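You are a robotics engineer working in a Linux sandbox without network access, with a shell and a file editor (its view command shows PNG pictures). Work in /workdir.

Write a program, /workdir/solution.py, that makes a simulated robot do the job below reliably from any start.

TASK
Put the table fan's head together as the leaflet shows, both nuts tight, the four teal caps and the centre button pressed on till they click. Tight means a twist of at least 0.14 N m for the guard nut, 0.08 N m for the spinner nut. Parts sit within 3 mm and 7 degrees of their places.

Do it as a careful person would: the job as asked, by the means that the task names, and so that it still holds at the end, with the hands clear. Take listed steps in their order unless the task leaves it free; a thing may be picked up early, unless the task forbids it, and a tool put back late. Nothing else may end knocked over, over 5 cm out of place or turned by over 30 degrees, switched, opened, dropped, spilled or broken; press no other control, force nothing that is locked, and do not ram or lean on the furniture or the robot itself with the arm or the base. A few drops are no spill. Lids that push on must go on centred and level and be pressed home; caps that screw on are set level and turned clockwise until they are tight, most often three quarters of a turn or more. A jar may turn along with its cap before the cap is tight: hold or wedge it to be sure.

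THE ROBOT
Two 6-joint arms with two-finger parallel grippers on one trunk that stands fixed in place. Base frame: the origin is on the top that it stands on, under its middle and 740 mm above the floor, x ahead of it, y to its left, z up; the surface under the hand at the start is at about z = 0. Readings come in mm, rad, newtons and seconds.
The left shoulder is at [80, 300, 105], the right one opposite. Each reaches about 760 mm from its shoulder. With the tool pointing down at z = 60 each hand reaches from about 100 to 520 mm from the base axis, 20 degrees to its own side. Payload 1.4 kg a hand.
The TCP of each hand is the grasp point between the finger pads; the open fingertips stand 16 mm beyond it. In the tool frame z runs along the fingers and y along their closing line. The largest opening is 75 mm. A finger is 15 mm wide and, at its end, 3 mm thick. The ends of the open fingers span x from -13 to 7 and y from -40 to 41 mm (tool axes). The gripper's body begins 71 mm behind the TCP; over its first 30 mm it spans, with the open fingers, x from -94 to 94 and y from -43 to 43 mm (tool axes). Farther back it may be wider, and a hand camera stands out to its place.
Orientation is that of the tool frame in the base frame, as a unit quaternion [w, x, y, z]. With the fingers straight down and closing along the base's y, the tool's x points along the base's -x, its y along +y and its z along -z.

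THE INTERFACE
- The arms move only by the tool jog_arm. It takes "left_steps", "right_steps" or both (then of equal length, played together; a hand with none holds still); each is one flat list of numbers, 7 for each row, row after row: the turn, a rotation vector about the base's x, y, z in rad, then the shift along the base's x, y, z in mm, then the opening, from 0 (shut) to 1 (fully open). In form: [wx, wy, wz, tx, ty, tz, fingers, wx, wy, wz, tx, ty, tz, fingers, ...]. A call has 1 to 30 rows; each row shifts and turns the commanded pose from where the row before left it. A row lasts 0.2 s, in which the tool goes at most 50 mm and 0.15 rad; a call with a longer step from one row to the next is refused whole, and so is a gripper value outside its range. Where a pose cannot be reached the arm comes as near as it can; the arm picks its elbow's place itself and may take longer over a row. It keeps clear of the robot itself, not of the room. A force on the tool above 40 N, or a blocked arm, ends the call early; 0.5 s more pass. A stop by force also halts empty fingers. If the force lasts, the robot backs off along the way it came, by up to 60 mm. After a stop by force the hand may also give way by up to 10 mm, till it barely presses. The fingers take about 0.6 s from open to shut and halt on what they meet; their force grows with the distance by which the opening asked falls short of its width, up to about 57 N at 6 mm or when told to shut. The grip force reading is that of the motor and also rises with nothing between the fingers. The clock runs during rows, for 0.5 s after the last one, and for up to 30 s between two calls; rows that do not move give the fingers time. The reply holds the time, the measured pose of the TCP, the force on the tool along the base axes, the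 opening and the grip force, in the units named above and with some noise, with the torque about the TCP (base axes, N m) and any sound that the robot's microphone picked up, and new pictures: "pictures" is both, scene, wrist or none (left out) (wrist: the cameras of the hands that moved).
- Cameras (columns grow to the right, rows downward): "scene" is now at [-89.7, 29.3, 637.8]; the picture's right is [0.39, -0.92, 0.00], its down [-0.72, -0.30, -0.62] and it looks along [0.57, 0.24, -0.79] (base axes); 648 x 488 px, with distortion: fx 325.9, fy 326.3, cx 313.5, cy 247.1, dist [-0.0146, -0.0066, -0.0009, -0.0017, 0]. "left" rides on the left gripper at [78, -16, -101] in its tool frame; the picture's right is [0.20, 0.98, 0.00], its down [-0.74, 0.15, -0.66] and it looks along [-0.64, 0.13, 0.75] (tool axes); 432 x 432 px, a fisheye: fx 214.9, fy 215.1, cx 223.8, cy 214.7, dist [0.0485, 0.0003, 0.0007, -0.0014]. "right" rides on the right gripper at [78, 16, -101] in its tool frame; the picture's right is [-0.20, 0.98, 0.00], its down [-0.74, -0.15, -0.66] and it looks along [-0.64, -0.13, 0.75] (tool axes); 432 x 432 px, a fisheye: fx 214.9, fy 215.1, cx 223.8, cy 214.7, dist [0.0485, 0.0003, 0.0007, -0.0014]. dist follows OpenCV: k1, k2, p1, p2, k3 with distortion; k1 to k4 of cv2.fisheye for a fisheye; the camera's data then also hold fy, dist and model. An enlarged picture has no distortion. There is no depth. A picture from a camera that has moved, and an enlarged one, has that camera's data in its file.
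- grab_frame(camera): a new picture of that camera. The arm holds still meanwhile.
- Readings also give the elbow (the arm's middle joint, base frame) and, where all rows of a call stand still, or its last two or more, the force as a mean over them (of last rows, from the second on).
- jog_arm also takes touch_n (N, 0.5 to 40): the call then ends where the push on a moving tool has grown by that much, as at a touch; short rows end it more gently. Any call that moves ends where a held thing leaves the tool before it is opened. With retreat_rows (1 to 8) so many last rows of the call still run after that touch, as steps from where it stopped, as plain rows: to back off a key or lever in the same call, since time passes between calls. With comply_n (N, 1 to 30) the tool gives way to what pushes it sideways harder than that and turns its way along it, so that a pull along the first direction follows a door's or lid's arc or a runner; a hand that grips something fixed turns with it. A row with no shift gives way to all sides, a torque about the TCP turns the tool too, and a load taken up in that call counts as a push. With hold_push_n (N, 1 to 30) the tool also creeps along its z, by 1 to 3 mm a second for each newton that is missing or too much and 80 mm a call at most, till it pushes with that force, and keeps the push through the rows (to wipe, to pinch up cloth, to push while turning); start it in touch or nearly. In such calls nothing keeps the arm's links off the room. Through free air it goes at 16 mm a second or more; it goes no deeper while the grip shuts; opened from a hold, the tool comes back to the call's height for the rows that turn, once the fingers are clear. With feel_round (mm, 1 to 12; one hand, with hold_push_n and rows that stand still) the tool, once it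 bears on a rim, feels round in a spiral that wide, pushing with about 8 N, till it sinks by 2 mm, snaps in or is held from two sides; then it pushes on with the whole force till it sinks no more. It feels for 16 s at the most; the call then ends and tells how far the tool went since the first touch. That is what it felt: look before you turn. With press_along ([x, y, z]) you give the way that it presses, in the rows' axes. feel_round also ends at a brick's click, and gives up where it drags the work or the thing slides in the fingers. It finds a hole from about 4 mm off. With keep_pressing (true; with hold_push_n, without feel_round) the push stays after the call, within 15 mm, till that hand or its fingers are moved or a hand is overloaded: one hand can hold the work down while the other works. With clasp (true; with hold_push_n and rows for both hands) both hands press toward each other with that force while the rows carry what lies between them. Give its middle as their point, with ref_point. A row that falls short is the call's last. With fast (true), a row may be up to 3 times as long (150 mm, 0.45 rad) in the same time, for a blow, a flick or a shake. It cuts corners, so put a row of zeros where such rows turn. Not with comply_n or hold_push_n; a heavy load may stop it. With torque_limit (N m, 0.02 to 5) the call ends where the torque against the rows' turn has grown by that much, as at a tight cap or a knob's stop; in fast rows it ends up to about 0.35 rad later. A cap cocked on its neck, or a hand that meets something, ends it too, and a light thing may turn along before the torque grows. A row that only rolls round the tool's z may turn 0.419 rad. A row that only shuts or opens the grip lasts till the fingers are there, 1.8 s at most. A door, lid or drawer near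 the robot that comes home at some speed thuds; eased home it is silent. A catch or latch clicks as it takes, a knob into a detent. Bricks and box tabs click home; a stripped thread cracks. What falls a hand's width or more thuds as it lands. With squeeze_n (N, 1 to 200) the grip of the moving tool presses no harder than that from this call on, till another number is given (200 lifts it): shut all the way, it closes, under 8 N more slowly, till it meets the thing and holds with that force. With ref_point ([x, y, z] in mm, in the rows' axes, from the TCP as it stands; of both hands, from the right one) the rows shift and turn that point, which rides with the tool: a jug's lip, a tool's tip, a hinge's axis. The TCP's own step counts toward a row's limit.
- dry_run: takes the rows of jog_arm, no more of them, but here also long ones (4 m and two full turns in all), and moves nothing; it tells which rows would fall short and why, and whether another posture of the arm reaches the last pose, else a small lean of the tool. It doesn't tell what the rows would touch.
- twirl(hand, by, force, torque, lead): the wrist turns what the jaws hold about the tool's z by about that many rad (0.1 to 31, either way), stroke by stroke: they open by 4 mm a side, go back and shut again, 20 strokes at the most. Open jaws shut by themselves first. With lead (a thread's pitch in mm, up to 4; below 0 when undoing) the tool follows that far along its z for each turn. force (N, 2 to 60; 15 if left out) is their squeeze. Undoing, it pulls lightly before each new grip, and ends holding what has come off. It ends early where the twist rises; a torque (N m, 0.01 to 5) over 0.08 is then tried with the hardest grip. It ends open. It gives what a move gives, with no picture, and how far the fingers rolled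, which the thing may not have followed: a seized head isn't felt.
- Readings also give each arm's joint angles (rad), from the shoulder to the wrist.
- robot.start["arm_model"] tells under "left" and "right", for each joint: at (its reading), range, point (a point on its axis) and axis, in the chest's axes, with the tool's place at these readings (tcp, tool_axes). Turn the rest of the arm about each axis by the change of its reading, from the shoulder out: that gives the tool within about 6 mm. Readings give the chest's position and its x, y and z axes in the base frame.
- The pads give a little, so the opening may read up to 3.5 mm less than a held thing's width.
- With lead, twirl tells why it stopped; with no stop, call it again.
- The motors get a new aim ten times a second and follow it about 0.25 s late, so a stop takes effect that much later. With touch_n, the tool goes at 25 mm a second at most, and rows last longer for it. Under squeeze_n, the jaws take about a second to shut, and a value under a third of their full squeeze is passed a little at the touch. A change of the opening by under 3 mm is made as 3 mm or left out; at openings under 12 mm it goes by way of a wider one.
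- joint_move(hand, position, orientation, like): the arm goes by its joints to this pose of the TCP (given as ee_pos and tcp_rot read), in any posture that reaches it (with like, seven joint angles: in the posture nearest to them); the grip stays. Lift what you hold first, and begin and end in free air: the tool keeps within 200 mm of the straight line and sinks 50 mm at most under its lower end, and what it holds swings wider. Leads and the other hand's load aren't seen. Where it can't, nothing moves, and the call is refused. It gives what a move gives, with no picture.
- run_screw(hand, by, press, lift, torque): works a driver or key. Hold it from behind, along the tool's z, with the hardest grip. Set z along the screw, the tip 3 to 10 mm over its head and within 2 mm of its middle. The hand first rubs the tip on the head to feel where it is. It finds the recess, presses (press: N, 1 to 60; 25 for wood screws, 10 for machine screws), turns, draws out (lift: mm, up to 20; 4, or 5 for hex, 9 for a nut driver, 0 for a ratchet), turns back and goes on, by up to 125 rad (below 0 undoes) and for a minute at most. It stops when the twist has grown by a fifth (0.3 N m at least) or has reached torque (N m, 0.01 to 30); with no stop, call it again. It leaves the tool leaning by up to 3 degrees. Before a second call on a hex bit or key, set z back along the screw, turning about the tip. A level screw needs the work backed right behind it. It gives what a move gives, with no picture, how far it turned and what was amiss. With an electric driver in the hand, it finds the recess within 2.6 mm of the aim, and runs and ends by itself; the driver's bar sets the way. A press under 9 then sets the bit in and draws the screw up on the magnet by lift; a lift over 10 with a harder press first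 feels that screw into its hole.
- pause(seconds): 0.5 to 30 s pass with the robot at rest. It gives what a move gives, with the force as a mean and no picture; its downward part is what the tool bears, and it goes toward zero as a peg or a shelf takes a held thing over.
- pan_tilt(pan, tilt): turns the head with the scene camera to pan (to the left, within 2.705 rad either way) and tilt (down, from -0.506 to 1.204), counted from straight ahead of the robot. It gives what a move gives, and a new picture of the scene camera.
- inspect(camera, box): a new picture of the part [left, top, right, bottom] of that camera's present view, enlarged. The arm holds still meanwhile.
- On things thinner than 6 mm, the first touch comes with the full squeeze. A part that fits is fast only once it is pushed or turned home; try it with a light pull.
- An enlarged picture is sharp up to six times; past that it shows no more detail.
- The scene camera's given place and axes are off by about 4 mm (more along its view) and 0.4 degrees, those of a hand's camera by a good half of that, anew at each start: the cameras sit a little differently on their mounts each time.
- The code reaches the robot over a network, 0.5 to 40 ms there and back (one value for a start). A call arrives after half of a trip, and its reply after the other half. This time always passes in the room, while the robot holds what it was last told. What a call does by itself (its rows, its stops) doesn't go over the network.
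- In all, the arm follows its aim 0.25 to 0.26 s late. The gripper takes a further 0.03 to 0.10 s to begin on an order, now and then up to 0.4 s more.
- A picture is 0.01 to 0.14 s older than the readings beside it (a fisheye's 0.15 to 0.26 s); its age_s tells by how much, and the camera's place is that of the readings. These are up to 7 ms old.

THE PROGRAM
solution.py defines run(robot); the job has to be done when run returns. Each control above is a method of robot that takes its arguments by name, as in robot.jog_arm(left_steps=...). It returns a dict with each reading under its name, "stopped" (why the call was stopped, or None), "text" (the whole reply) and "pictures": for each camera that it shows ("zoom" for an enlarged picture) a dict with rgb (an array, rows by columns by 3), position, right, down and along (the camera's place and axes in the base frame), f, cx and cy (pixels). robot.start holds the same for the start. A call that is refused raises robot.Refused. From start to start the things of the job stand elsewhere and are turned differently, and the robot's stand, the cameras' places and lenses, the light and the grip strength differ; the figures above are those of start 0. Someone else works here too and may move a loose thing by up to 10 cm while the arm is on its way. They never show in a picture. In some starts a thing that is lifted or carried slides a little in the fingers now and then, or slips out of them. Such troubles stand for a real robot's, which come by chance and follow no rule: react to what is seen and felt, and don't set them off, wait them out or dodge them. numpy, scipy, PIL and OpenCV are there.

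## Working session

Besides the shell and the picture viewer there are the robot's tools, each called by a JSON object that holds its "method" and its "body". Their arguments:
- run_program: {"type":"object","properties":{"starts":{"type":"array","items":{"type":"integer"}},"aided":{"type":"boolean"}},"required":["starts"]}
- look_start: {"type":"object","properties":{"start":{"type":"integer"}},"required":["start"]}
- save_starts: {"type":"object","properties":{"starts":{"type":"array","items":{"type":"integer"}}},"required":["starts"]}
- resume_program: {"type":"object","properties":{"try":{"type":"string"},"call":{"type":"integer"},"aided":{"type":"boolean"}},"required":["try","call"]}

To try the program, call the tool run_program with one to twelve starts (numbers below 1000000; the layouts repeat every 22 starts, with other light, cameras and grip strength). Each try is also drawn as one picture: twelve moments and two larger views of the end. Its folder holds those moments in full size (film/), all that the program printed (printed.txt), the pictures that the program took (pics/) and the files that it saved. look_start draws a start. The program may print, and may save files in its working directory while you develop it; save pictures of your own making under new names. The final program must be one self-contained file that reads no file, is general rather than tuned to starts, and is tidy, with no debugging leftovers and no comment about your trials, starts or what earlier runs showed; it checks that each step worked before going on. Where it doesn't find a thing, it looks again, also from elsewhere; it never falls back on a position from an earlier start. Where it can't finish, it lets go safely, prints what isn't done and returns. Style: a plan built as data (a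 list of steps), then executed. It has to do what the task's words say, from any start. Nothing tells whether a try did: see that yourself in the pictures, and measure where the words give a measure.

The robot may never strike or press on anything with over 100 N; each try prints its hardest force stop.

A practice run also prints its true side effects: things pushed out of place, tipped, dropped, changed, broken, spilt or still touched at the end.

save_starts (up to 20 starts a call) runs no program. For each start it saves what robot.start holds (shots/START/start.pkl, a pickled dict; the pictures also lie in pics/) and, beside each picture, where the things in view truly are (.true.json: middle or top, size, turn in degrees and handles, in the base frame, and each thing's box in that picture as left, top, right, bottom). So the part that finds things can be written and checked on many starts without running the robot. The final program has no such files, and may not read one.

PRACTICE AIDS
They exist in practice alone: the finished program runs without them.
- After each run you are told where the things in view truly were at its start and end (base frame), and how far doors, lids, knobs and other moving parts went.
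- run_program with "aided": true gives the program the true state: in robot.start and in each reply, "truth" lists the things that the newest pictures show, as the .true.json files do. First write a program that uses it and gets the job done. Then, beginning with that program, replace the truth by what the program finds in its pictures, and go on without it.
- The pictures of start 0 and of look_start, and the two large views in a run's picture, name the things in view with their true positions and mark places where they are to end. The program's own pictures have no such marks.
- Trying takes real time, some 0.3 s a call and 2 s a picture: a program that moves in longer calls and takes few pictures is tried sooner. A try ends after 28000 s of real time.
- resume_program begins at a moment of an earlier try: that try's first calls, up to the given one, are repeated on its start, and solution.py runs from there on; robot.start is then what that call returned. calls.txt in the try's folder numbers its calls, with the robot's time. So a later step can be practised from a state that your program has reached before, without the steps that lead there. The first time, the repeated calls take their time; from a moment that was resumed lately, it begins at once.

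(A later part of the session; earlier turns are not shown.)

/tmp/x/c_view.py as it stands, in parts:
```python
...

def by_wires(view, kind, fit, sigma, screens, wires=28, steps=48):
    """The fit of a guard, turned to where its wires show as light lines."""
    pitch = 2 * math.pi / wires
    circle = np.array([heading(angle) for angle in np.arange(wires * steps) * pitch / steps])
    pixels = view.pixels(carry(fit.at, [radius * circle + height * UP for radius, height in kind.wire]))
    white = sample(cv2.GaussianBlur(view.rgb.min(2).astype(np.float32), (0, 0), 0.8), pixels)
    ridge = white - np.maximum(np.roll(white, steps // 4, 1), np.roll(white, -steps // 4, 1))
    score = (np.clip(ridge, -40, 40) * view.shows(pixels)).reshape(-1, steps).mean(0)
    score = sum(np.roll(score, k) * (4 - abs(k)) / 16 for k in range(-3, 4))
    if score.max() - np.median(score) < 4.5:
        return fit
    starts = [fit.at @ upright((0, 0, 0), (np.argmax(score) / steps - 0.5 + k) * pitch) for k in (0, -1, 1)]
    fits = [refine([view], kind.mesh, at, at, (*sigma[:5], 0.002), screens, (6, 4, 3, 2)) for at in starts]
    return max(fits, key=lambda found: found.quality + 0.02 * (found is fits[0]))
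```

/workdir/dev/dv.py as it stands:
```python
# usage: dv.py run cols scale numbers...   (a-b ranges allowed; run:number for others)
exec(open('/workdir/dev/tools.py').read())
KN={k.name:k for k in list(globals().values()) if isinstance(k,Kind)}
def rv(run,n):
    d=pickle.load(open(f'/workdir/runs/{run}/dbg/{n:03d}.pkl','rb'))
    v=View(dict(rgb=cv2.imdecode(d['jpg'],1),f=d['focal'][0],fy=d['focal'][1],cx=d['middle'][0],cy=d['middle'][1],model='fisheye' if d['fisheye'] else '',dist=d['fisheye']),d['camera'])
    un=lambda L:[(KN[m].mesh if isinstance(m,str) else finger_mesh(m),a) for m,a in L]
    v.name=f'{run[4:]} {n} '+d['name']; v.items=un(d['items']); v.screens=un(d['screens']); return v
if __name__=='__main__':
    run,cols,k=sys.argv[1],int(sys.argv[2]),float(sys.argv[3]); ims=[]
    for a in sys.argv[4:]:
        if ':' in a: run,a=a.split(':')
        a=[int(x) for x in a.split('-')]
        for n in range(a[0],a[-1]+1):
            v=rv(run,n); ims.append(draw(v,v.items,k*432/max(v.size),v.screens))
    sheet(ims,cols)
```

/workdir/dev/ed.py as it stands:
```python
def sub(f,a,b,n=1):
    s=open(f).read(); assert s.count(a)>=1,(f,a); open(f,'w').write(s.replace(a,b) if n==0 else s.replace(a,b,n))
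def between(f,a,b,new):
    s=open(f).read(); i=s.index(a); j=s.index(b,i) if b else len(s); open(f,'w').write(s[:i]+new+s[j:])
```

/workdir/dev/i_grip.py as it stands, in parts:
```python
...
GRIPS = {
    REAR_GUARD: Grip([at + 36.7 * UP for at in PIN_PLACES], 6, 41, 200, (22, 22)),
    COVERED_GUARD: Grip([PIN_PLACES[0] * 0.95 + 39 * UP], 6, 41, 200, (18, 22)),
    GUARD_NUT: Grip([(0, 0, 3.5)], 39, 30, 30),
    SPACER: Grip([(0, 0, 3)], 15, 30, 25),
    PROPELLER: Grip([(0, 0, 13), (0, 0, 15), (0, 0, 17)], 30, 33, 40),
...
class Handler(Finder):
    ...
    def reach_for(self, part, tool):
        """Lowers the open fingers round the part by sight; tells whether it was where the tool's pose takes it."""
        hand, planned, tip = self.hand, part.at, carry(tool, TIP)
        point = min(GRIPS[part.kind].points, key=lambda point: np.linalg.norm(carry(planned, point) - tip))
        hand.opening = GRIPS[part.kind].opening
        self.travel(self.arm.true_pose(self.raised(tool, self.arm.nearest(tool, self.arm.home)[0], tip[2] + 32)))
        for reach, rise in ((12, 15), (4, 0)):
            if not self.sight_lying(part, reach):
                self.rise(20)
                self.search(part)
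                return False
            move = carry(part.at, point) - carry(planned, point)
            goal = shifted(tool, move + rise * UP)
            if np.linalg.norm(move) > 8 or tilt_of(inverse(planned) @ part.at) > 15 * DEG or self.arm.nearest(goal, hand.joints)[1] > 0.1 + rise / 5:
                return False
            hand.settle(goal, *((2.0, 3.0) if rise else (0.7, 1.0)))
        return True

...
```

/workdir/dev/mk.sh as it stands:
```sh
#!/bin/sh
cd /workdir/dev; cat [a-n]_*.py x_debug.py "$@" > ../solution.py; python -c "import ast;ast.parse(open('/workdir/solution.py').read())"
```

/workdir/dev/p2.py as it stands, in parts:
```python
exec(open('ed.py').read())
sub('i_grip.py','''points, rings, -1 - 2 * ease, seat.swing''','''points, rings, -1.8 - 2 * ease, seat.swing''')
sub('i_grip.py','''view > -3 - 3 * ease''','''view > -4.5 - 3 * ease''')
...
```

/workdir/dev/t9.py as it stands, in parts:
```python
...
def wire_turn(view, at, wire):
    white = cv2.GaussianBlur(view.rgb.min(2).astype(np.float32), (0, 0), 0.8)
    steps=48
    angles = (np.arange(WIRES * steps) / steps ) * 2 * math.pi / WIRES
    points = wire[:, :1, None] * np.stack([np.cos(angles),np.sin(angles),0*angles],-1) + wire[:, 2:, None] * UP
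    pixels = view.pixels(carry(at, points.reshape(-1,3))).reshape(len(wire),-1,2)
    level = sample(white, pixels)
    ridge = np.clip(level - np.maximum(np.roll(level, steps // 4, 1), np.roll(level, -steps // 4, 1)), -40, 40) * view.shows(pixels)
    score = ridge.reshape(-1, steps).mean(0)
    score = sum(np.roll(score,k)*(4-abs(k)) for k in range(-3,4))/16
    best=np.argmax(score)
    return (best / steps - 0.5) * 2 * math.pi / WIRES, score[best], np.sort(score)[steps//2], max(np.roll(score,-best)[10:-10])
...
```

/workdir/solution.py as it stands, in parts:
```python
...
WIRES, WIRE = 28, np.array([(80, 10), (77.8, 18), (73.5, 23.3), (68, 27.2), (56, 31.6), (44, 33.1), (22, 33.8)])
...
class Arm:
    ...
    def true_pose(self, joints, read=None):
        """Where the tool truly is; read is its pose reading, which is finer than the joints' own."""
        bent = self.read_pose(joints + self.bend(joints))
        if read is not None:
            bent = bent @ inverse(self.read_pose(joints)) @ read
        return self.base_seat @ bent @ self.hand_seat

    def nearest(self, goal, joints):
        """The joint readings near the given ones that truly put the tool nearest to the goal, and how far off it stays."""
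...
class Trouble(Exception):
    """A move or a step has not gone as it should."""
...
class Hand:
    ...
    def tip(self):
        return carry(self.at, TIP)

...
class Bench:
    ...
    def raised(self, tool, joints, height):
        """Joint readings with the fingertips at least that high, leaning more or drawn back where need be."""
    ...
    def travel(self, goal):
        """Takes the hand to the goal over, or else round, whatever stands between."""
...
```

```bash
cd /workdir/dev; python - <<'E'
exec(open('ed.py').read())
sub('i_grip.py',"""        hand.opening = GRIPS[part.kind].opening
        self.travel(self.arm.true_pose(self.raised(tool, self.arm.nearest(tool, self.arm.home)[0], tip[2] + 32)))
""","""        above = self.raised(tool, self.arm.nearest(tool, self.arm.home)[0], tip[2] + 32)
        if above is None:
            raise Trouble(f"no way to come down on the {part.kind.name}")
        hand.opening = GRIPS[part.kind].opening
        self.travel(self.arm.true_pose(above))
""")
sub('c_view.py',"""def by_wires(view, kind, fit, sigma, screens, wires=28, steps=48):""","""def by_wires(view, kind, fit, sigma, screens, steps=48):""")
sub('c_view.py',"pitch = 2 * math.pi / wires","pitch = 2 * math.pi / WIRES")
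sub('c_view.py',"np.arange(wires * steps)","np.arange(WIRES * steps)")
E
mkdir -p old064; cp [a-n]_*.py old064/; sh mk.sh; python -c "import ast;ast.parse(open('/workdir/solution.py').read())"
```

```text
(no output)
```

{"method": "run_program", "body": {"starts": [42,64,86,122,112,113,115,119,121,123,125,126]}}

```text
start 42: the program ran to its end; ended at 708 s after 720 calls; force stops 0; side effects: none; picture: runs/064_start42/film.png
truly, at the start (base frame, mm): rear guard middle [774.0, 79.0, 49.0], turned -168.0 degrees; shaft spacer middle [535.0, 261.0, 24.0], turned -180.0 degrees; fan propeller middle [711.0, 265.0, 21.0], turned 89.0 degrees; front guard middle [260.0, 83.0, 32.0], turned -180.0 degrees; guard nut middle [474.0, 187.0, 17.0], turned 97.0 degrees; spinner nut middle [387.0, 204.0, 20.0], turned 100.0 degrees; guard cap middle [382.0, 100.0, 18.0], turned -29.0 degrees; guard cap middle [346.0, 220.0, 18.0], turned -22.0 degrees; guard cap middle [420.0, 159.0, 18.0], turned -22.0 degrees; guard cap middle [412.0, 245.0, 18.0], turned 118.0 degrees; centre button middle [248.0, 299.0, 18.0], turned -80.0 degrees; fan job board middle [511.0, 147.0, 21.0], turned -180.0 degrees; fan housing middle [511.0, 102.0, 69.0], turned 180.0 degrees
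truly, at the end (base frame, mm): rear guard middle [511.0, 102.0, 97.0], turned -179.0 degrees; shaft spacer middle [535.0, 261.0, 24.0], turned -180.0 degrees; fan propeller middle [711.0, 265.0, 21.0], turned 89.0 degrees; front guard middle [260.0, 83.0, 32.0], turned -180.0 degrees; guard nut middle [474.0, 187.0, 17.0], turned 97.0 degrees; spinner nut middle [387.0, 204.0, 20.0], turned 100.0 degrees; guard cap middle [382.0, 100.0, 18.0], turned -29.0 degrees; guard cap middle [346.0, 220.0, 18.0], turned -22.0 degrees; guard cap middle [372.0, 160.0, 18.0], turned -25.0 degrees; guard cap middle [412.0, 245.0, 18.0], turned 118.0 degrees; centre button middle [248.0, 299.0, 18.0], turned -80.0 degrees; fan job board middle [511.0, 147.0, 21.0], turned -180.0 degrees; fan housing middle [511.0, 102.0, 69.0], turned -180.0 degrees
[91] clear the way for the guards: the rear guard is not to be seen
[116] put the rear guard on: no way to take the rear guard
[132] put the rear guard on: no way to take the rear guard
[145] put the rear guard on: no way to take the rear guard
[159] put the rear guard on: no way to take the rear guard
[192] start the guard nut: no way to get at the guard nut
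[192] start the guard nut: no way to get at the guard nut
[192] start the guard nut: no way to get at the guard nut
[192] start the guard nut: no way to get at the guard nut
[192] start the guard nut: no way to get at the guard nut
[192] start the guard nut: no way to get at the guard nut
[193] Not done: start the guard nut; tighten the guard nut; put the spacer on; put the propeller on; start the spinner nut; tighten the spinner nut; put the front guard on; press cap 1 on; press cap 2 on; press cap 3 on; press cap 4 on; press the centre button on

start 64: the program ran to its end; ended at 1743 s after 1305 calls; force stops 0; side effects: none; picture: runs/064_start64/film.png
truly, at the start (base frame, mm): rear guard middle [774.0, 79.0, 49.0], turned -168.0 degrees; shaft spacer middle [535.0, 261.0, 24.0], turned -180.0 degrees; fan propeller middle [711.0, 265.0, 21.0], turned 89.0 degrees; front guard middle [260.0, 83.0, 32.0], turned -180.0 degrees; guard nut middle [474.0, 187.0, 17.0], turned 97.0 degrees; spinner nut middle [387.0, 204.0, 20.0], turned 100.0 degrees; guard cap middle [382.0, 100.0, 18.0], turned -29.0 degrees; guard cap middle [346.0, 220.0, 18.0], turned -22.0 degrees; guard cap middle [420.0, 159.0, 18.0], turned -22.0 degrees; guard cap middle [412.0, 245.0, 18.0], turned 118.0 degrees; centre button middle [248.0, 299.0, 18.0], turned -80.0 degrees; fan job board middle [511.0, 147.0, 21.0], turned -180.0 degrees; fan housing middle [511.0, 102.0, 69.0], turned 180.0 degrees
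truly, at the end (base frame, mm): rear guard middle [511.0, 101.0, 97.0], turned -177.0 degrees; shaft spacer middle [510.0, 101.0, 93.0], turned 163.0 degrees; fan propeller middle [516.0, 103.0, 108.0], turned 70.0 degrees; front guard middle [511.0, 101.0, 128.0], turned -177.0 degrees; guard nut middle [511.0, 101.0, 82.0], turned 41.0 degrees; spinner nut middle [511.0, 101.0, 127.0], turned 99.0 degrees; guard cap middle [572.0, 169.0, 117.0], turned -48.0 degrees; guard cap middle [443.0, 163.0, 117.0], turned -47.0 degrees; guard cap middle [450.0, 34.0, 117.0], turned -87.0 degrees; guard cap middle [578.0, 40.0, 117.0], turned 146.0 degrees; centre button middle [511.0, 101.0, 150.0], turned -134.0 degrees; fan job board middle [511.0, 147.0, 21.0], turned -180.0 degrees; fan housing middle [511.0, 101.0, 69.0], turned -179.0 degrees
[95] clear the way for the guards: the rear guard is not to be seen
[155] put the rear guard on: the rear guard is not to be seen
[317] start the spinner nut: the arm was stopped: stopped in row 6 (left hand): the held thing left the tool
[348] put the front guard on: the arm was stopped: stopped in row 4 (left hand): the held thing left the tool
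[425] The fan's head is put together.

start 86: the program ran to its end; ended at 1570 s after 1139 calls; force stops 0; side effects: none; picture: runs/064_start86/film.png
truly, at the start (base frame, mm): rear guard middle [774.0, 79.0, 49.0], turned -168.0 degrees; shaft spacer middle [535.0, 261.0, 24.0], turned -180.0 degrees; fan propeller middle [711.0, 265.0, 21.0], turned 89.0 degrees; front guard middle [260.0, 83.0, 32.0], turned -180.0 degrees; guard nut middle [474.0, 187.0, 17.0], turned 97.0 degrees; spinner nut middle [387.0, 204.0, 20.0], turned 100.0 degrees; guard cap middle [382.0, 100.0, 18.0], turned -29.0 degrees; guard cap middle [346.0, 220.0, 18.0], turned -22.0 degrees; guard cap middle [420.0, 159.0, 18.0], turned -22.0 degrees; guard cap middle [412.0, 245.0, 18.0], turned 118.0 degrees; centre button middle [248.0, 299.0, 18.0], turned -80.0 degrees; fan job board middle [511.0, 147.0, 21.0], turned -180.0 degrees; fan housing middle [511.0, 102.0, 69.0], turned 180.0 degrees
truly, at the end (base frame, mm): rear guard middle [511.0, 101.0, 97.0], turned -178.0 degrees; shaft spacer middle [511.0, 101.0, 93.0], turned 162.0 degrees; fan propeller middle [516.0, 103.0, 108.0], turned 71.0 degrees; front guard middle [511.0, 102.0, 128.0], turned -178.0 degrees; guard nut middle [511.0, 101.0, 82.0], turned 42.0 degrees; spinner nut middle [511.0, 101.0, 127.0], turned 139.0 degrees; guard cap middle [445.0, 164.0, 117.0], turned -54.0 degrees; guard cap middle [578.0, 39.0, 117.0], turned 3.0 degrees; guard cap middle [573.0, 168.0, 117.0], turned -15.0 degrees; guard cap middle [449.0, 35.0, 117.0], turned 93.0 degrees; centre button middle [511.0, 102.0, 150.0], turned -134.0 degrees; fan job board middle [511.0, 147.0, 21.0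], turned -180.0 degrees; fan housing middle [511.0, 101.0, 69.0], turned -180.0 degrees
[142] put the rear guard on: the rear guard is not to be seen
[160] put the rear guard on: no way to take the rear guard
[354] The fan's head is put together.

start 122: the program ran to its end; ended at 1361 s after 904 calls; force stops 0; side effects: none; picture: runs/064_start122/film.png
truly, at the start (base frame, mm): rear guard middle [775.0, 83.0, 35.0], turned 180.0 degrees; shaft spacer middle [535.0, 260.0, 24.0], turned -180.0 degrees; fan propeller middle [645.0, 258.0, 21.0], turned 86.0 degrees; front guard middle [162.0, 99.0, 32.0], turned -176.0 degrees; guard nut middle [503.0, 183.0, 17.0], turned 16.0 degrees; spinner nut middle [321.0, 97.0, 20.0], turned 57.0 degrees; guard cap middle [371.0, 211.0, 18.0], turned 66.0 degrees; guard cap middle [345.0, 150.0, 18.0], turned -128.0 degrees; guard cap middle [405.0, 101.0, 18.0], turned -74.0 degrees; guard cap middle [380.0, 138.0, 18.0], turned 158.0 degrees; centre button middle [263.0, 300.0, 18.0], turned -84.0 degrees; fan head leaflet middle [487.0, -181.0, 133.0], turned 173.0 degrees; fan job board middle [510.0, 145.0, 21.0], turned 180.0 degrees; fan housing middle [510.0, 100.0, 69.0], turned -180.0 degrees
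truly, at the end (base frame, mm): rear guard middle [510.0, 100.0, 97.0], turned -178.0 degrees; fan propeller middle [515.0, 101.0, 108.0], turned 67.0 degrees; front guard middle [509.0, 100.0, 128.0], turned -88.0 degrees; guard nut middle [510.0, 100.0, 82.0], turned 0.0 degrees; spinner nut middle [510.0, 100.0, 127.0], turned 124.0 degrees; guard cap middle [571.0, 167.0, 117.0], turned 53.0 degrees; guard cap middle [448.0, 33.0, 117.0], turned 168.0 degrees; guard cap middle [576.0, 38.0, 117.0], turned -29.0 degrees; guard cap middle [443.0, 162.0, 117.0], turned 138.0 degrees; centre button middle [509.0, 100.0, 150.0], turned -139.0 degrees; fan head leaflet middle [487.0, -181.0, 133.0], turned 173.0 degrees; fan job board middle [510.0, 145.0, 21.0], turned 180.0 degrees; fan housing middle [510.0, 100.0, 69.0], turned -180.0 degrees
[256] The fan's head is put together.

start 112: the program ran to its end; ended at 1291 s after 861 calls; force stops 0; side effects: none; picture: runs/064_start112/film.png
truly, at the start (base frame, mm): rear guard middle [775.0, 83.0, 35.0], turned 180.0 degrees; shaft spacer middle [535.0, 260.0, 24.0], turned -180.0 degrees; fan propeller middle [641.0, 278.0, 21.0], turned 159.0 degrees; front guard middle [260.0, 83.0, 32.0], turned 180.0 degrees; guard nut middle [476.0, 197.0, 17.0], turned 100.0 degrees; spinner nut middle [403.0, 124.0, 20.0], turned 87.0 degrees; guard cap middle [323.0, 265.0, 18.0], turned -54.0 degrees; guard cap middle [473.0, 275.0, 18.0], turned 95.0 degrees; guard cap middle [356.0, 242.0, 18.0], turned 107.0 degrees; guard cap middle [316.0, 203.0, 18.0], turned -9.0 degrees; centre button middle [234.0, 271.0, 18.0], turned 124.0 degrees; fan head leaflet middle [439.0, -161.0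, 133.0], turned -174.0 degrees; fan job board middle [510.0, 145.0, 21.0], turned 180.0 degrees; fan housing middle [510.0, 100.0, 69.0], turned 180.0 degrees
truly, at the end (base frame, mm): rear guard middle [509.0, 100.0, 97.0], turned 179.0 degrees; fan propeller middle [508.0, 105.0, 108.0], turned 166.0 degrees; front guard middle [510.0, 100.0, 128.0], turned 179.0 degrees; guard nut middle [510.0, 100.0, 82.0], turned 12.0 degrees; spinner nut middle [510.0, 100.0, 127.0], turned 134.0 degrees; guard cap middle [573.0, 34.0, 117.0], turned -35.0 degrees; guard cap middle [444.0, 37.0, 117.0], turned 24.0 degrees; guard cap middle [446.0, 165.0, 117.0], turned 68.0 degrees; guard cap middle [575.0, 163.0, 117.0], turned -19.0 degrees; centre button middle [510.0, 100.0, 150.0], turned 79.0 degrees; fan head leaflet middle [439.0, -161.0, 133.0], turned -174.0 degrees; fan job board middle [510.0, 145.0, 21.0], turned 180.0 degrees; fan housing middle [510.0, 100.0, 69.0], turned 179.0 degrees
[243] The fan's head is put together.

start 113: the program ran to its end; ended at 1241 s after 826 calls; force stops 0; side effects: none; picture: runs/064_start113/film.png
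truly, at the start (base frame, mm): rear guard middle [775.0, 83.0, 35.0], turned -180.0 degrees; shaft spacer middle [535.0, 260.0, 24.0], turned -180.0 degrees; fan propeller middle [705.0, 248.0, 21.0], turned 97.0 degrees; front guard middle [260.0, 83.0, 32.0], turned 180.0 degrees; guard nut middle [490.0, 205.0, 17.0], turned 180.0 degrees; spinner nut middle [380.0, 224.0, 20.0], turned -39.0 degrees; guard cap middle [410.0, 266.0, 18.0], turned 156.0 degrees; guard cap middle [499.0, 266.0, 18.0], turned -74.0 degrees; guard cap middle [422.0, 215.0, 18.0], turned 1.0 degrees; guard cap middle [448.0, 269.0, 18.0], turned -170.0 degrees; centre button middle [281.0, 213.0, 18.0], turned -64.0 degrees; fan head leaflet middle [446.0, -151.0, 133.0], turned 177.0 degrees; fan job board middle [510.0, 145.0, 21.0], turned -180.0 degrees; fan housing middle [510.0, 100.0, 69.0], turned -180.0 degrees
truly, at the end (base frame, mm): rear guard middle [510.0, 99.0, 97.0], turned 180.0 degrees; shaft spacer middle [510.0, 100.0, 93.0], turned 163.0 degrees; fan propeller middle [514.0, 102.0, 108.0], turned 79.0 degrees; front guard middle [509.0, 99.0, 128.0], turned 180.0 degrees; guard nut middle [510.0, 100.0, 82.0], turned 89.0 degrees; spinner nut middle [510.0, 100.0, 127.0], turned -2.0 degrees; guard cap middle [574.0, 35.0, 117.0], turned 173.0 degrees; guard cap middle [445.0, 35.0, 117.0], turned -104.0 degrees; guard cap middle [445.0, 164.0, 117.0], turned -51.0 degrees; guard cap middle [574.0, 164.0, 117.0], turned 164.0 degrees; centre button middle [509.0, 99.0, 150.0], turned -65.0 degrees; fan head leaflet middle [446.0, -151.0, 133.0], turned 177.0 degrees; fan job board middle [510.0, 145.0, 21.0], turned 180.0 degrees; fan housing middle [510.0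, 100.0, 69.0], turned -180.0 degrees
[234] The fan's head is put together.

start 115: the program ran to its end; ended at 1364 s after 897 calls; force stops 0; side effects: none; picture: runs/064_start115/film.png
truly, at the start (base frame, mm): rear guard middle [712.0, 89.0, 35.0], turned 179.0 degrees; shaft spacer middle [535.0, 260.0, 24.0], turned -180.0 degrees; fan propeller middle [695.0, 271.0, 21.0], turned -173.0 degrees; front guard middle [260.0, 83.0, 32.0], turned 180.0 degrees; guard nut middle [480.0, 187.0, 17.0], turned 0.0 degrees; spinner nut middle [298.0, 217.0, 20.0], turned -146.0 degrees; guard cap middle [372.0, 121.0, 18.0], turned -14.0 degrees; guard cap middle [346.0, 200.0, 18.0], turned -147.0 degrees; guard cap middle [340.0, 252.0, 18.0], turned -87.0 degrees; guard cap middle [410.0, 120.0, 18.0], turned -166.0 degrees; fan job board middle [510.0, 145.0, 21.0], turned -180.0 degrees; fan head leaflet middle [556.0, -154.0, 133.0], turned 178.0 degrees; fan housing middle [510.0, 100.0, 69.0], turned -180.0 degrees; stabiliser chassis middle [510.0, -75.0, -148.0], turned -180.0 degrees; stabiliser job board middle [510.0, -63.0, -173.0], turned 180.0 degrees
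truly, at the end (base frame, mm): rear guard middle [510.0, 100.0, 97.0], turned -178.0 degrees; fan propeller middle [508.0, 105.0, 108.0], turned 168.0 degrees; front guard middle [510.0, 100.0, 128.0], turned -178.0 degrees; guard nut middle [510.0, 100.0, 82.0], turned -31.0 degrees; spinner nut middle [510.0, 100.0, 127.0], turned -107.0 degrees; guard cap middle [444.0, 162.0, 117.0], turned -26.0 degrees; guard cap middle [577.0, 38.0, 117.0], turned -114.0 degrees; guard cap middle [572.0, 167.0, 117.0], turned -97.0 degrees; guard cap middle [448.0, 33.0, 117.0], turned -148.0 degrees; centre button middle [510.0, 100.0, 150.0], turned -83.0 degrees; fan head leaflet middle [556.0, -154.0, 133.0], turned 178.0 degrees; fan job board middle [510.0, 145.0, 21.0], turned 180.0 degrees; fan housing middle [510.0, 100.0, 69.0], turned -180.0 degrees; stabiliser chassis middle [510.0, -75.0, -148.0], turned -180.0 degrees; stabiliser job board middle [510.0, -63.0, -173.0], turned 180.0 degrees
[216] press cap 3 on: the arm was stopped: stopped in row 7 (left hand): the held thing left the tool
[269] The fan's head is put together.

start 119: the program ran to its end; ended at 1390 s after 898 calls; force stops 0; side effects: none; picture: runs/064_start119/film.png
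truly, at the start (base frame, mm): rear guard middle [775.0, 83.0, 35.0], turned -180.0 degrees; shaft spacer middle [535.0, 260.0, 24.0], turned -180.0 degrees; fan propeller middle [698.0, 261.0, 21.0], turned -177.0 degrees; front guard middle [195.0, 96.0, 32.0], turned -180.0 degrees; guard nut middle [490.0, 205.0, 17.0], turned -180.0 degrees; spinner nut middle [572.0, 271.0, 20.0], turned 82.0 degrees; guard cap middle [332.0, 105.0, 18.0], turned 138.0 degrees; guard cap middle [422.0, 265.0, 18.0], turned -180.0 degrees; guard cap middle [389.0, 126.0, 18.0], turned 109.0 degrees; guard cap middle [425.0, 214.0, 18.0], turned -121.0 degrees; centre button middle [228.0, 294.0, 18.0], turned -113.0 degrees; fan head leaflet middle [484.0, -181.0, 133.0], turned 175.0 degrees; fan job board middle [510.0, 145.0, 21.0], turned -180.0 degrees; fan housing middle [510.0, 100.0, 69.0], turned -180.0 degrees
truly, at the end (base frame, mm): rear guard middle [510.0, 100.0, 97.0], turned 179.0 degrees; fan propeller middle [508.0, 105.0, 108.0], turned 165.0 degrees; front guard middle [510.0, 100.0, 128.0], turned 179.0 degrees; guard nut middle [510.0, 100.0, 82.0], turned 180.0 degrees; spinner nut middle [510.0, 100.0, 127.0], turned 107.0 degrees; guard cap middle [576.0, 163.0, 117.0], turned 151.0 degrees; guard cap middle [573.0, 34.0, 117.0], turned -162.0 degrees; guard cap middle [447.0, 165.0, 117.0], turned 73.0 degrees; guard cap middle [445.0, 37.0, 117.0], turned -146.0 degrees; centre button middle [510.0, 100.0, 150.0], turned -75.0 degrees; fan head leaflet middle [484.0, -181.0, 133.0], turned 175.0 degrees; fan job board middle [510.0, 145.0, 21.0], turned 180.0 degrees; fan housing middle [510.0, 100.0, 69.0], turned -180.0 degrees
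[253] The fan's head is put together.

start 121: the program ran to its end; ended at 1259 s after 831 calls; force stops 0; side effects: none; picture: runs/064_start121/film.png
truly, at the start (base frame, mm): rear guard middle [775.0, 83.0, 35.0], turned 180.0 degrees; shaft spacer middle [535.0, 260.0, 24.0], turned -180.0 degrees; fan propeller middle [648.0, 269.0, 21.0], turned -46.0 degrees; front guard middle [192.0, 114.0, 32.0], turned -98.0 degrees; guard nut middle [490.0, 205.0, 17.0], turned 180.0 degrees; spinner nut middle [395.0, 148.0, 20.0], turned 75.0 degrees; guard cap middle [349.0, 181.0, 18.0], turned -100.0 degrees; guard cap middle [377.0, 246.0, 18.0], turned 19.0 degrees; guard cap middle [411.0, 98.0, 18.0], turned -95.0 degrees; guard cap middle [303.0, 246.0, 18.0], turned -177.0 degrees; centre button middle [246.0, 303.0, 18.0], turned -172.0 degrees; fan head leaflet middle [474.0, -178.0, 133.0], turned 176.0 degrees; fan job board middle [510.0, 145.0, 21.0], turned -180.0 degrees; fan housing middle [510.0, 100.0, 69.0], turned -180.0 degrees
truly, at the end (base frame, mm): rear guard middle [510.0, 100.0, 97.0], turned 179.0 degrees; fan propeller middle [507.0, 95.0, 108.0], turned -69.0 degrees; front guard middle [509.0, 100.0, 128.0], turned -91.0 degrees; guard nut middle [510.0, 100.0, 82.0], turned 100.0 degrees; spinner nut middle [510.0, 100.0, 127.0], turned 105.0 degrees; guard cap middle [572.0, 34.0, 117.0], turned -67.0 degrees; guard cap middle [576.0, 162.0, 117.0], turned 13.0 degrees; guard cap middle [444.0, 37.0, 117.0], turned -85.0 degrees; guard cap middle [447.0, 165.0, 117.0], turned 140.0 degrees; centre button middle [509.0, 100.0, 150.0], turned -152.0 degrees; fan head leaflet middle [474.0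, -178.0, 133.0], turned 176.0 degrees; fan job board middle [510.0, 145.0, 21.0], turned 180.0 degrees; fan housing middle [510.0, 100.0, 69.0], turned 179.0 degrees
[239] The fan's head is put together.

start 123: the program ran to its end; ended at 1497 s after 984 calls; force stops 0; side effects: none; picture: runs/064_start123/film.png
truly, at the start (base frame, mm): rear guard middle [775.0, 83.0, 35.0], turned -180.0 degrees; shaft spacer middle [535.0, 260.0, 24.0], turned -180.0 degrees; fan propeller middle [690.0, 264.0, 21.0], turned 69.0 degrees; front guard middle [206.0, 107.0, 32.0], turned 10.0 degrees; guard nut middle [490.0, 205.0, 17.0], turned -180.0 degrees; spinner nut middle [412.0, 105.0, 20.0], turned 128.0 degrees; guard cap middle [346.0, 128.0, 18.0], turned 123.0 degrees; guard cap middle [356.0, 231.0, 18.0], turned -31.0 degrees; guard cap middle [416.0, 161.0, 18.0], turned 77.0 degrees; guard cap middle [424.0, 265.0, 18.0], turned 7.0 degrees; centre button middle [206.0, 321.0, 13.0], turned 158.0 degrees; fan job board middle [510.0, 145.0, 21.0], turned -180.0 degrees; fan housing middle [510.0, 100.0, 69.0], turned -180.0 degrees; fan head leaflet middle [584.0, -146.0, 133.0], turned -179.0 degrees
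truly, at the end (base frame, mm): rear guard middle [510.0, 100.0, 97.0], turned 180.0 degrees; fan propeller middle [516.0, 99.0, 108.0], turned 49.0 degrees; front guard middle [509.0, 100.0, 128.0], turned 0.0 degrees; guard nut middle [510.0, 100.0, 82.0], turned 91.0 degrees; spinner nut middle [510.0, 100.0, 127.0], turned 172.0 degrees; guard cap middle [575.0, 164.0, 117.0], turned 129.0 degrees; guard cap middle [574.0, 35.0, 117.0], turned -5.0 degrees; guard cap middle [446.0, 164.0, 117.0], turned 36.0 degrees; guard cap middle [445.0, 36.0, 117.0], turned -74.0 degrees; centre button middle [509.0, 100.0, 150.0], turned 36.0 degrees; fan head leaflet middle [584.0, -146.0, 133.0], turned -179.0 degrees; fan job board middle [510.0, 145.0, 21.0], turned 180.0 degrees; fan housing middle [510.0, 100.0, 69.0], turned 180.0 degrees
[288] The fan's head is put together.

start 125: the program ran to its end; ended at 1263 s after 815 calls; force stops 0; side effects: none; picture: runs/064_start125/film.png
truly, at the start (base frame, mm): rear guard middle [775.0, 83.0, 35.0], turned 180.0 degrees; shaft spacer middle [535.0, 260.0, 24.0], turned -180.0 degrees; fan propeller middle [663.0, 278.0, 21.0], turned 108.0 degrees; front guard middle [205.0, 77.0, 32.0], turned -176.0 degrees; guard nut middle [490.0, 205.0, 17.0], turned 180.0 degrees; spinner nut middle [376.0, 202.0, 20.0], turned -164.0 degrees; guard cap middle [334.0, 205.0, 18.0], turned -54.0 degrees; guard cap middle [302.0, 197.0, 18.0], turned -75.0 degrees; guard cap middle [322.0, 261.0, 18.0], turned 15.0 degrees; guard cap middle [427.0, 270.0, 18.0], turned -34.0 degrees; centre button middle [184.0, 254.0, 18.0], turned 135.0 degrees; fan head leaflet middle [505.0, -176.0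, 133.0], turned -179.0 degrees; fan job board middle [510.0, 145.0, 21.0], turned -180.0 degrees; fan housing middle [510.0, 100.0, 69.0], turned -180.0 degrees
truly, at the end (base frame, mm): rear guard middle [510.0, 100.0, 97.0], turned -178.0 degrees; fan propeller middle [515.0, 103.0, 108.0], turned 85.0 degrees; front guard middle [510.0, 100.0, 128.0], turned -178.0 degrees; guard nut middle [510.0, 100.0, 82.0], turned 97.0 degrees; spinner nut middle [510.0, 100.0, 127.0], turned -123.0 degrees; guard cap middle [449.0, 33.0, 117.0], turned -116.0 degrees; guard cap middle [443.0, 161.0, 117.0], turned -92.0 degrees; guard cap middle [572.0, 167.0, 117.0], turned 1.0 degrees; guard cap middle [577.0, 38.0, 117.0], turned -14.0 degrees; centre button middle [510.0, 100.0, 150.0], turned -151.0 degrees; fan head leaflet middle [505.0, -176.0, 133.0], turned -179.0 degrees; fan job board middle [510.0, 145.0, 21.0], turned 180.0 degrees; fan housing middle [510.0, 100.0, 69.0], turned -180.0 degrees
[43] clear the way for the guards: the arm was stopped: stopped in row 7 (left hand): the held thing left the tool
[232] The fan's head is put together.

start 126: the program ran to its end; ended at 1305 s after 859 calls; force stops 0; side effects: none; picture: runs/064_start126/film.png
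truly, at the start (base frame, mm): rear guard middle [775.0, 83.0, 35.0], turned -180.0 degrees; shaft spacer middle [535.0, 260.0, 24.0], turned -180.0 degrees; fan propeller middle [642.0, 231.0, 21.0], turned 180.0 degrees; front guard middle [260.0, 83.0, 32.0], turned -180.0 degrees; guard nut middle [490.0, 205.0, 17.0], turned -180.0 degrees; spinner nut middle [428.0, 155.0, 20.0], turned -10.0 degrees; guard cap middle [404.0, 245.0, 18.0], turned 62.0 degrees; guard cap middle [306.0, 254.0, 18.0], turned -122.0 degrees; guard cap middle [472.0, 267.0, 18.0], turned 171.0 degrees; guard cap middle [323.0, 205.0, 18.0], turned -139.0 degrees; centre button middle [251.0, 212.0, 18.0], turned -177.0 degrees; fan job board middle [510.0, 145.0, 21.0], turned 180.0 degrees; fan housing middle [510.0, 100.0, 69.0], turned 180.0 degrees; fan head leaflet middle [585.0, -163.0, 133.0], turned -177.0 degrees
truly, at the end (base frame, mm): rear guard middle [510.0, 100.0, 97.0], turned -179.0 degrees; fan propeller middle [508.0, 105.0, 108.0], turned 165.0 degrees; front guard middle [511.0, 100.0, 128.0], turned -178.0 degrees; spinner nut middle [510.0, 100.0, 127.0], turned 54.0 degrees; guard cap middle [444.0, 162.0, 117.0], turned 32.0 degrees; guard cap middle [573.0, 166.0, 117.0], turned -140.0 degrees; guard cap middle [447.0, 34.0, 117.0], turned 104.0 degrees; guard cap middle [576.0, 37.0, 117.0], turned -95.0 degrees; centre button middle [511.0, 100.0, 150.0], turned 152.0 degrees; fan head leaflet middle [585.0, -163.0, 133.0], turned -177.0 degrees; fan job board middle [510.0, 145.0, 21.0], turned 180.0 degrees; fan housing middle [510.0, 100.0, 69.0], turned 180.0 degrees
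[241] The fan's head is put together.
```

```bash
cd /workdir/dev; for s in 42 64 86; do echo "=== $s"; awk '/covered/{p=1} p' ../runs/064_start$s/log.txt | grep -v "spot " | cut -c1-175 | head -32; done
```

```text
=== 42
[40]  covered ['0.78', '0.77', '0.76', '0.76', '0.75', '0.67', '0.67', '0.55', '0.43', '0.42', '0.40', '0.40', '0.39', '0.38', '0.36'] 0.78 346 [763.30 86.68 24.66] 18.2419560
[40] == clear the way for the guards call 87 t58 wall114 cpu15
[40] way merit 7.7 [-16.83 56.30] elbow 0.82 [707.46 130.54 87.52]
[41]  lying covered guard 0.71 279 [764.27 87.35 24.17] [0.97 0.67 -0.48 0.07 -0.09 0.29]
[42]  lying covered guard 0.76 517 [764.53 87.29 24.17] [0.26 -0.06 -0.01 0.05 0.12 -0.15]
[42]  down t73 tip [708.71 130.83 87.32] az-16.9 lean56.5 w24.0 g0.1 F [1.80 -1.10 -0.30] M [-0.01 0.01 0.01]
[42]  shut t74 tip [707.52 130.89 87.78] az-16.7 lean56.1 w4.5 g53.1 F [-0.14 0.57 -0.34] M [-0.01 -0.04 0.01]
[42] pull [-140.71 65.00 -0.00]
[43]  held 0.66 [0.22 -0.36 0.21 0.30 -0.08 0.77] 4.5
[43]  open t84 tip [566.55 193.82 88.26] az-17.0 lean56.6 w27.5 g0.0 F [0.47 -0.43 0.10] M [0.01 -0.01 -0.01]
[44]  lying rear guard 0.41 360 [622.24 140.56 24.42] [-1.86 -7.38 -1.53 7.97 -4.08 5.59]
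[46]  lying rear guard 0.23 465 [635.71 166.88 13.58] [11.61 18.95 2.58 3.28 20.33 -4.78]
[47]  lying rear guard 0.25 420 [630.66 168.78 18.55] [24.66 32.78 7.55 3.10 20.91 -13.79]
[48]  lying rear guard 0.13 524 [764.83 99.16 6.30] [-29.17 29.16 -4.70 -5.91 12.17 47.21]
[50]  lying rear guard 0.29 356 [667.31 139.96 10.37] [43.21 -7.97 -0.63 7.50 27.01 -30.41]
[51]  lying rear guard 0.46 265 [612.26 109.15 14.62] [10.26 -26.85 3.62 22.62 4.33 32.42]
[52]  lying rear guard 0.21 453 [671.86 122.93 9.09] [17.86 -31.07 -1.91 -5.62 28.05 -50.12]
[54]  lying rear guard 0.29 454 [638.38 175.65 14.98] [14.29 27.72 3.98 2.77 20.56 -8.57]
[55]  lying rear guard 0.24 471 [603.69 138.80 25.13] [-4.31 2.80 14.13 12.34 6.84 -11.13]
[56]  lying rear guard 0.33 402 [631.47 166.41 20.38] [1.47 -13.59 9.38 3.77 22.51 -18.64]
[58]  lying rear guard 0.32 462 [615.60 126.68 20.14] [-8.50 -21.26 9.14 19.71 5.82 33.40]
[59]  lying rear guard 0.40 261 [615.76 125.98 19.07] [7.76 -14.02 8.07 19.91 5.27 32.12]
[60]  lying rear guard 0.27 434 [670.52 136.70 2.87] [12.52 -21.30 -8.13 24.04 11.49 69.10]
[62]  lying rear guard 0.41 98 [668.34 136.69 16.91] [44.24 -11.25 5.91 -4.41 4.83 10.78]
[64]  lying rear guard 0.35 468 [653.01 149.00 9.51] [28.91 1.07 -1.49 11.20 9.93 15.18]
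[66]  lying rear guard 0.44 62 [613.19 139.18 9.95] [-10.91 -8.75 -1.05 -11.09 12.50 -73.26]
[68]  lying rear guard 0.31 527 [636.56 141.26 11.43] [12.46 -6.67 0.43 0.27 15.52 -80.60]
[69]  lying rear guard 0.27 569 [636.51 136.63 6.48] [-35.49 -11.37 -4.52 3.15 12.60 -15.36]
[71]  lying rear guard 0.36 492 [614.65 132.84 25.82] [-9.45 -15.09 14.82 19.96 7.95 36.33]
[72]  lying rear guard 0.31 427 [615.31 125.41 17.83] [3.31 -18.59 6.83 19.03 4.87 33.81]
[73]  lying rear guard 0.17 514 [778.07 112.93 8.32] [-13.93 44.93 -2.68 22.99 9.19 -39.54]
[75]  lying rear guard 0.45 359 [641.16 127.14 13.17] [17.06 -20.79 2.17 14.78 16.48 6.15]
=== 64
[46]  covered ['0.75', '0.65', '0.64', '0.63', '0.62', '0.61', '0.53', '0.48', '0.41', '0.40', '0.39', '0.37', '0.37', '0.33', '0.31'] 0.74 380 [763.40 88.00 24.89] 18.3464476
[46] == clear the way for the guards call 89 t62 wall123 cpu15
[46] way merit 7.6 [-16.39 56.30] elbow 0.82 [707.56 131.76 87.84]
[47]  lying covered guard 0.71 333 [764.70 87.47 24.69] [1.30 -0.54 -0.20 0.01 -0.29 0.04]
[48]  lying covered guard 0.77 508 [763.78 87.74 21.08] [-0.92 0.27 -3.62 0.18 0.27 0.08]
[48]  down t78 tip [707.26 131.26 83.93] az-16.8 lean56.4 w23.9 g0.1 F [3.70 -1.40 1.50] M [0.01 0.02 0.00]
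[48]  shut t79 tip [707.16 130.11 83.51] az-16.8 lean56.4 w4.7 g53.2 F [1.99 -0.34 0.01] M [0.09 0.03 -0.01]
[48] pull [-140.71 65.00 -0.00]
[49]  held 0.66 [1.53 0.68 2.53 0.19 -1.66 2.12] 4.7
[49]  open t89 tip [565.63 191.91 83.51] az-17.4 lean56.5 w27.6 g0.1 F [0.49 -0.29 -0.20] M [0.00 -0.01 0.02]
[50]  lying rear guard 0.49 367 [622.21 149.48 26.41] [-2.13 0.82 1.26 2.81 -0.11 -12.09]
[52]  lying rear guard 0.22 494 [618.54 127.70 13.72] [-5.80 -20.96 2.72 2.16 20.90 -10.46]
[53]  lying rear guard 0.22 517 [614.54 128.86 18.09] [-11.46 -13.14 7.09 -6.85 21.18 -56.14]
[54]  lying rear guard 0.09 502 [765.28 111.31 7.09] [-16.72 35.31 -3.91 -8.62 8.64 0.86]
[56]  lying rear guard 0.30 446 [613.37 132.62 19.42] [-10.97 -16.05 8.42 21.69 9.67 38.07]
[57]  lying rear guard 0.28 495 [615.13 138.48 20.18] [-10.87 -1.52 9.18 12.71 4.52 47.55]
[58]  lying rear guard 0.17 530 [763.81 112.60 4.36] [-20.19 32.60 -6.64 24.44 2.57 -1.65]
[60]  lying rear guard 0.27 469 [629.70 162.44 18.84] [5.36 13.77 7.84 15.83 15.01 4.62]
[61]  lying rear guard 0.27 540 [610.47 142.43 25.15] [-23.53 0.43 14.15 10.77 9.45 -8.17]
[62]  lying rear guard 0.12 671 [773.86 70.38 10.91] [-18.14 -5.62 -0.09 -12.66 -2.60 3.88]
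[64]  lying rear guard 0.30 423 [612.55 127.12 15.65] [-11.78 -21.55 4.65 23.19 6.38 42.58]
[65]  lying rear guard 0.27 445 [617.31 133.16 17.30] [-8.69 -8.84 6.30 16.48 16.20 3.38]
[66]  lying rear guard 0.18 547 [773.78 124.89 9.05] [-8.22 46.89 -1.95 24.97 -0.04 -4.65]
[68]  lying rear guard 0.39 84 [659.43 135.10 13.45] [35.09 -13.56 2.45 19.42 5.54 17.94]
[70]  lying rear guard 0.36 492 [645.76 139.65 13.81] [21.42 -9.02 2.81 10.35 12.10 13.19]
[72]  lying rear guard 0.64 75 [620.38 139.62 7.94] [-3.96 -9.04 -3.06 11.02 23.14 30.39]
[74]  lying rear guard 0.28 546 [607.45 138.07 21.61] [-16.89 -10.59 10.61 5.43 11.57 -47.09]
[76]  lying rear guard 0.23 527 [606.96 130.37 12.33] [-17.37 -18.30 1.33 9.34 6.22 -53.51]
[77]  lying rear guard 0.24 531 [607.00 130.43 12.55] [-19.00 -11.57 1.55 10.85 -1.84 35.88]
[78]  lying rear guard 0.16 563 [771.51 123.37 8.02] [-10.49 45.37 -2.98 25.64 0.51 -4.61]
[80]  lying rear guard 0.44 356 [641.01 125.84 13.88] [16.67 -22.82 2.88 14.06 16.37 2.50]
[81]  lying rear guard 0.46 343 [640.89 138.25 16.99] [10.89 -1.75 5.99 20.08 8.88 69.68]
=== 86
[46]  covered ['0.82', '0.78', '0.68', '0.65', '0.64', '0.62', '0.61', '0.47', '0.46', '0.45', '0.44', '0.41', '0.37', '0.33', '0.32'] 0.78 375 [763.48 88.91 25.20] 18.0620136
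[46] == clear the way for the guards call 92 t64 wall121 cpu16
[46] way merit 7.6 [-16.51 56.30] elbow 0.81 [707.33 132.71 87.84]
[47]  lying covered guard 0.73 269 [764.00 88.99 24.83] [0.52 0.08 -0.37 0.05 -0.03 -0.01]
[48]  lying covered guard 0.77 510 [764.86 91.56 24.16] [0.86 2.57 -0.67 0.10 0.22 0.24]
[48]  down t92 tip [708.53 134.99 86.10] az-16.4 lean56.3 w23.9 g0.1 F [-0.10 -0.20 0.30] M [0.03 0.07 0.01]
[48]  shut t92 tip [708.62 135.20 86.20] az-16.4 lean56.3 w4.6 g53.0 F [-2.24 0.66 -0.15] M [0.03 -0.05 -0.01]
[48] pull [-143.22 59.27 -0.00]
[49]  held 0.68 [0.55 -1.47 0.15 0.01 -0.30 -0.18] 4.6
[49]  open t103 tip [567.16 191.82 84.94] az-16.4 lean56.7 w27.5 g0.0 F [0.36 -0.45 -0.43] M [-0.02 0.01 -0.02]
[50]  lying rear guard 0.33 353 [618.83 136.91 27.66] [-7.20 -8.05 2.24 -0.72 -0.77 -18.82]
[52]  lying rear guard 0.30 469 [629.99 136.02 17.27] [3.97 -8.94 6.27 13.22 18.97 18.41]
[53]  lying rear guard 0.24 452 [632.66 164.84 18.03] [16.66 24.84 7.03 3.15 20.31 -13.82]
[54]  lying rear guard 0.12 612 [750.72 66.02 5.73] [-43.28 -1.98 -5.27 -0.50 12.32 -0.38]
[56]  lying rear guard 0.27 375 [666.84 127.45 6.14] [40.81 -17.51 -4.86 15.61 7.10 34.13]
[57]  lying rear guard 0.44 256 [616.97 104.64 13.01] [12.97 -29.36 2.01 23.65 -3.25 66.86]
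[58]  lying rear guard 0.22 438 [676.52 121.89 9.27] [22.52 -32.11 -1.73 11.35 24.80 44.05]
[60]  lying rear guard 0.29 462 [635.61 171.29 19.50] [9.58 26.33 8.50 2.88 21.52 -8.31]
[61]  lying rear guard 0.27 582 [612.74 139.09 24.91] [-25.26 3.09 13.91 15.76 -2.55 84.64]
[62]  lying rear guard 0.30 414 [634.45 172.14 19.62] [0.45 -11.86 8.62 1.54 21.01 -15.65]
[64]  lying rear guard 0.27 517 [613.04 142.42 25.17] [-12.99 -2.54 14.17 13.57 4.29 50.36]
[65]  lying rear guard 0.32 429 [615.86 123.64 20.32] [-0.14 -18.36 9.32 19.62 5.17 28.70]
[66]  lying rear guard 0.16 539 [779.33 114.36 12.27] [-16.67 42.36 1.27 20.22 18.63 -69.83]
[68]  lying rear guard 0.35 147 [673.89 132.73 17.47] [47.86 -12.22 6.47 -11.19 -4.52 38.11]
[70]  lying rear guard 0.33 472 [650.35 132.30 14.22] [24.33 -12.66 3.22 10.25 10.37 11.93]
[72]  lying rear guard 0.42 59 [623.43 141.43 9.27] [-2.59 -3.52 -1.73 9.95 16.50 8.71]
[74]  lying rear guard 0.30 510 [641.49 142.90 11.93] [15.46 -2.06 0.93 6.38 12.49 -22.86]
[76]  lying rear guard 0.28 411 [637.62 143.25 14.86] [11.59 -1.71 3.86 1.95 21.24 -17.34]
[77]  lying rear guard 0.35 429 [625.88 142.95 16.61] [9.88 2.95 5.61 6.51 20.63 -45.72]
[78]  lying rear guard 0.17 538 [783.38 110.68 9.10] [-12.62 40.68 -1.90 26.26 9.82 -37.01]
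[80]  lying rear guard 0.52 347 [640.89 132.45 16.14] [14.86 -12.51 5.14 20.18 7.96 64.37]
[80] aside guard nut [468.66 192.09 11.55] [470.00 270.00 11.00]
```

```bash
cd /workdir; python dev/dv.py 064_start42 3 1.1 43 44 064_start64:49 50 064_start86:49 50
```

```text
(no output)
```

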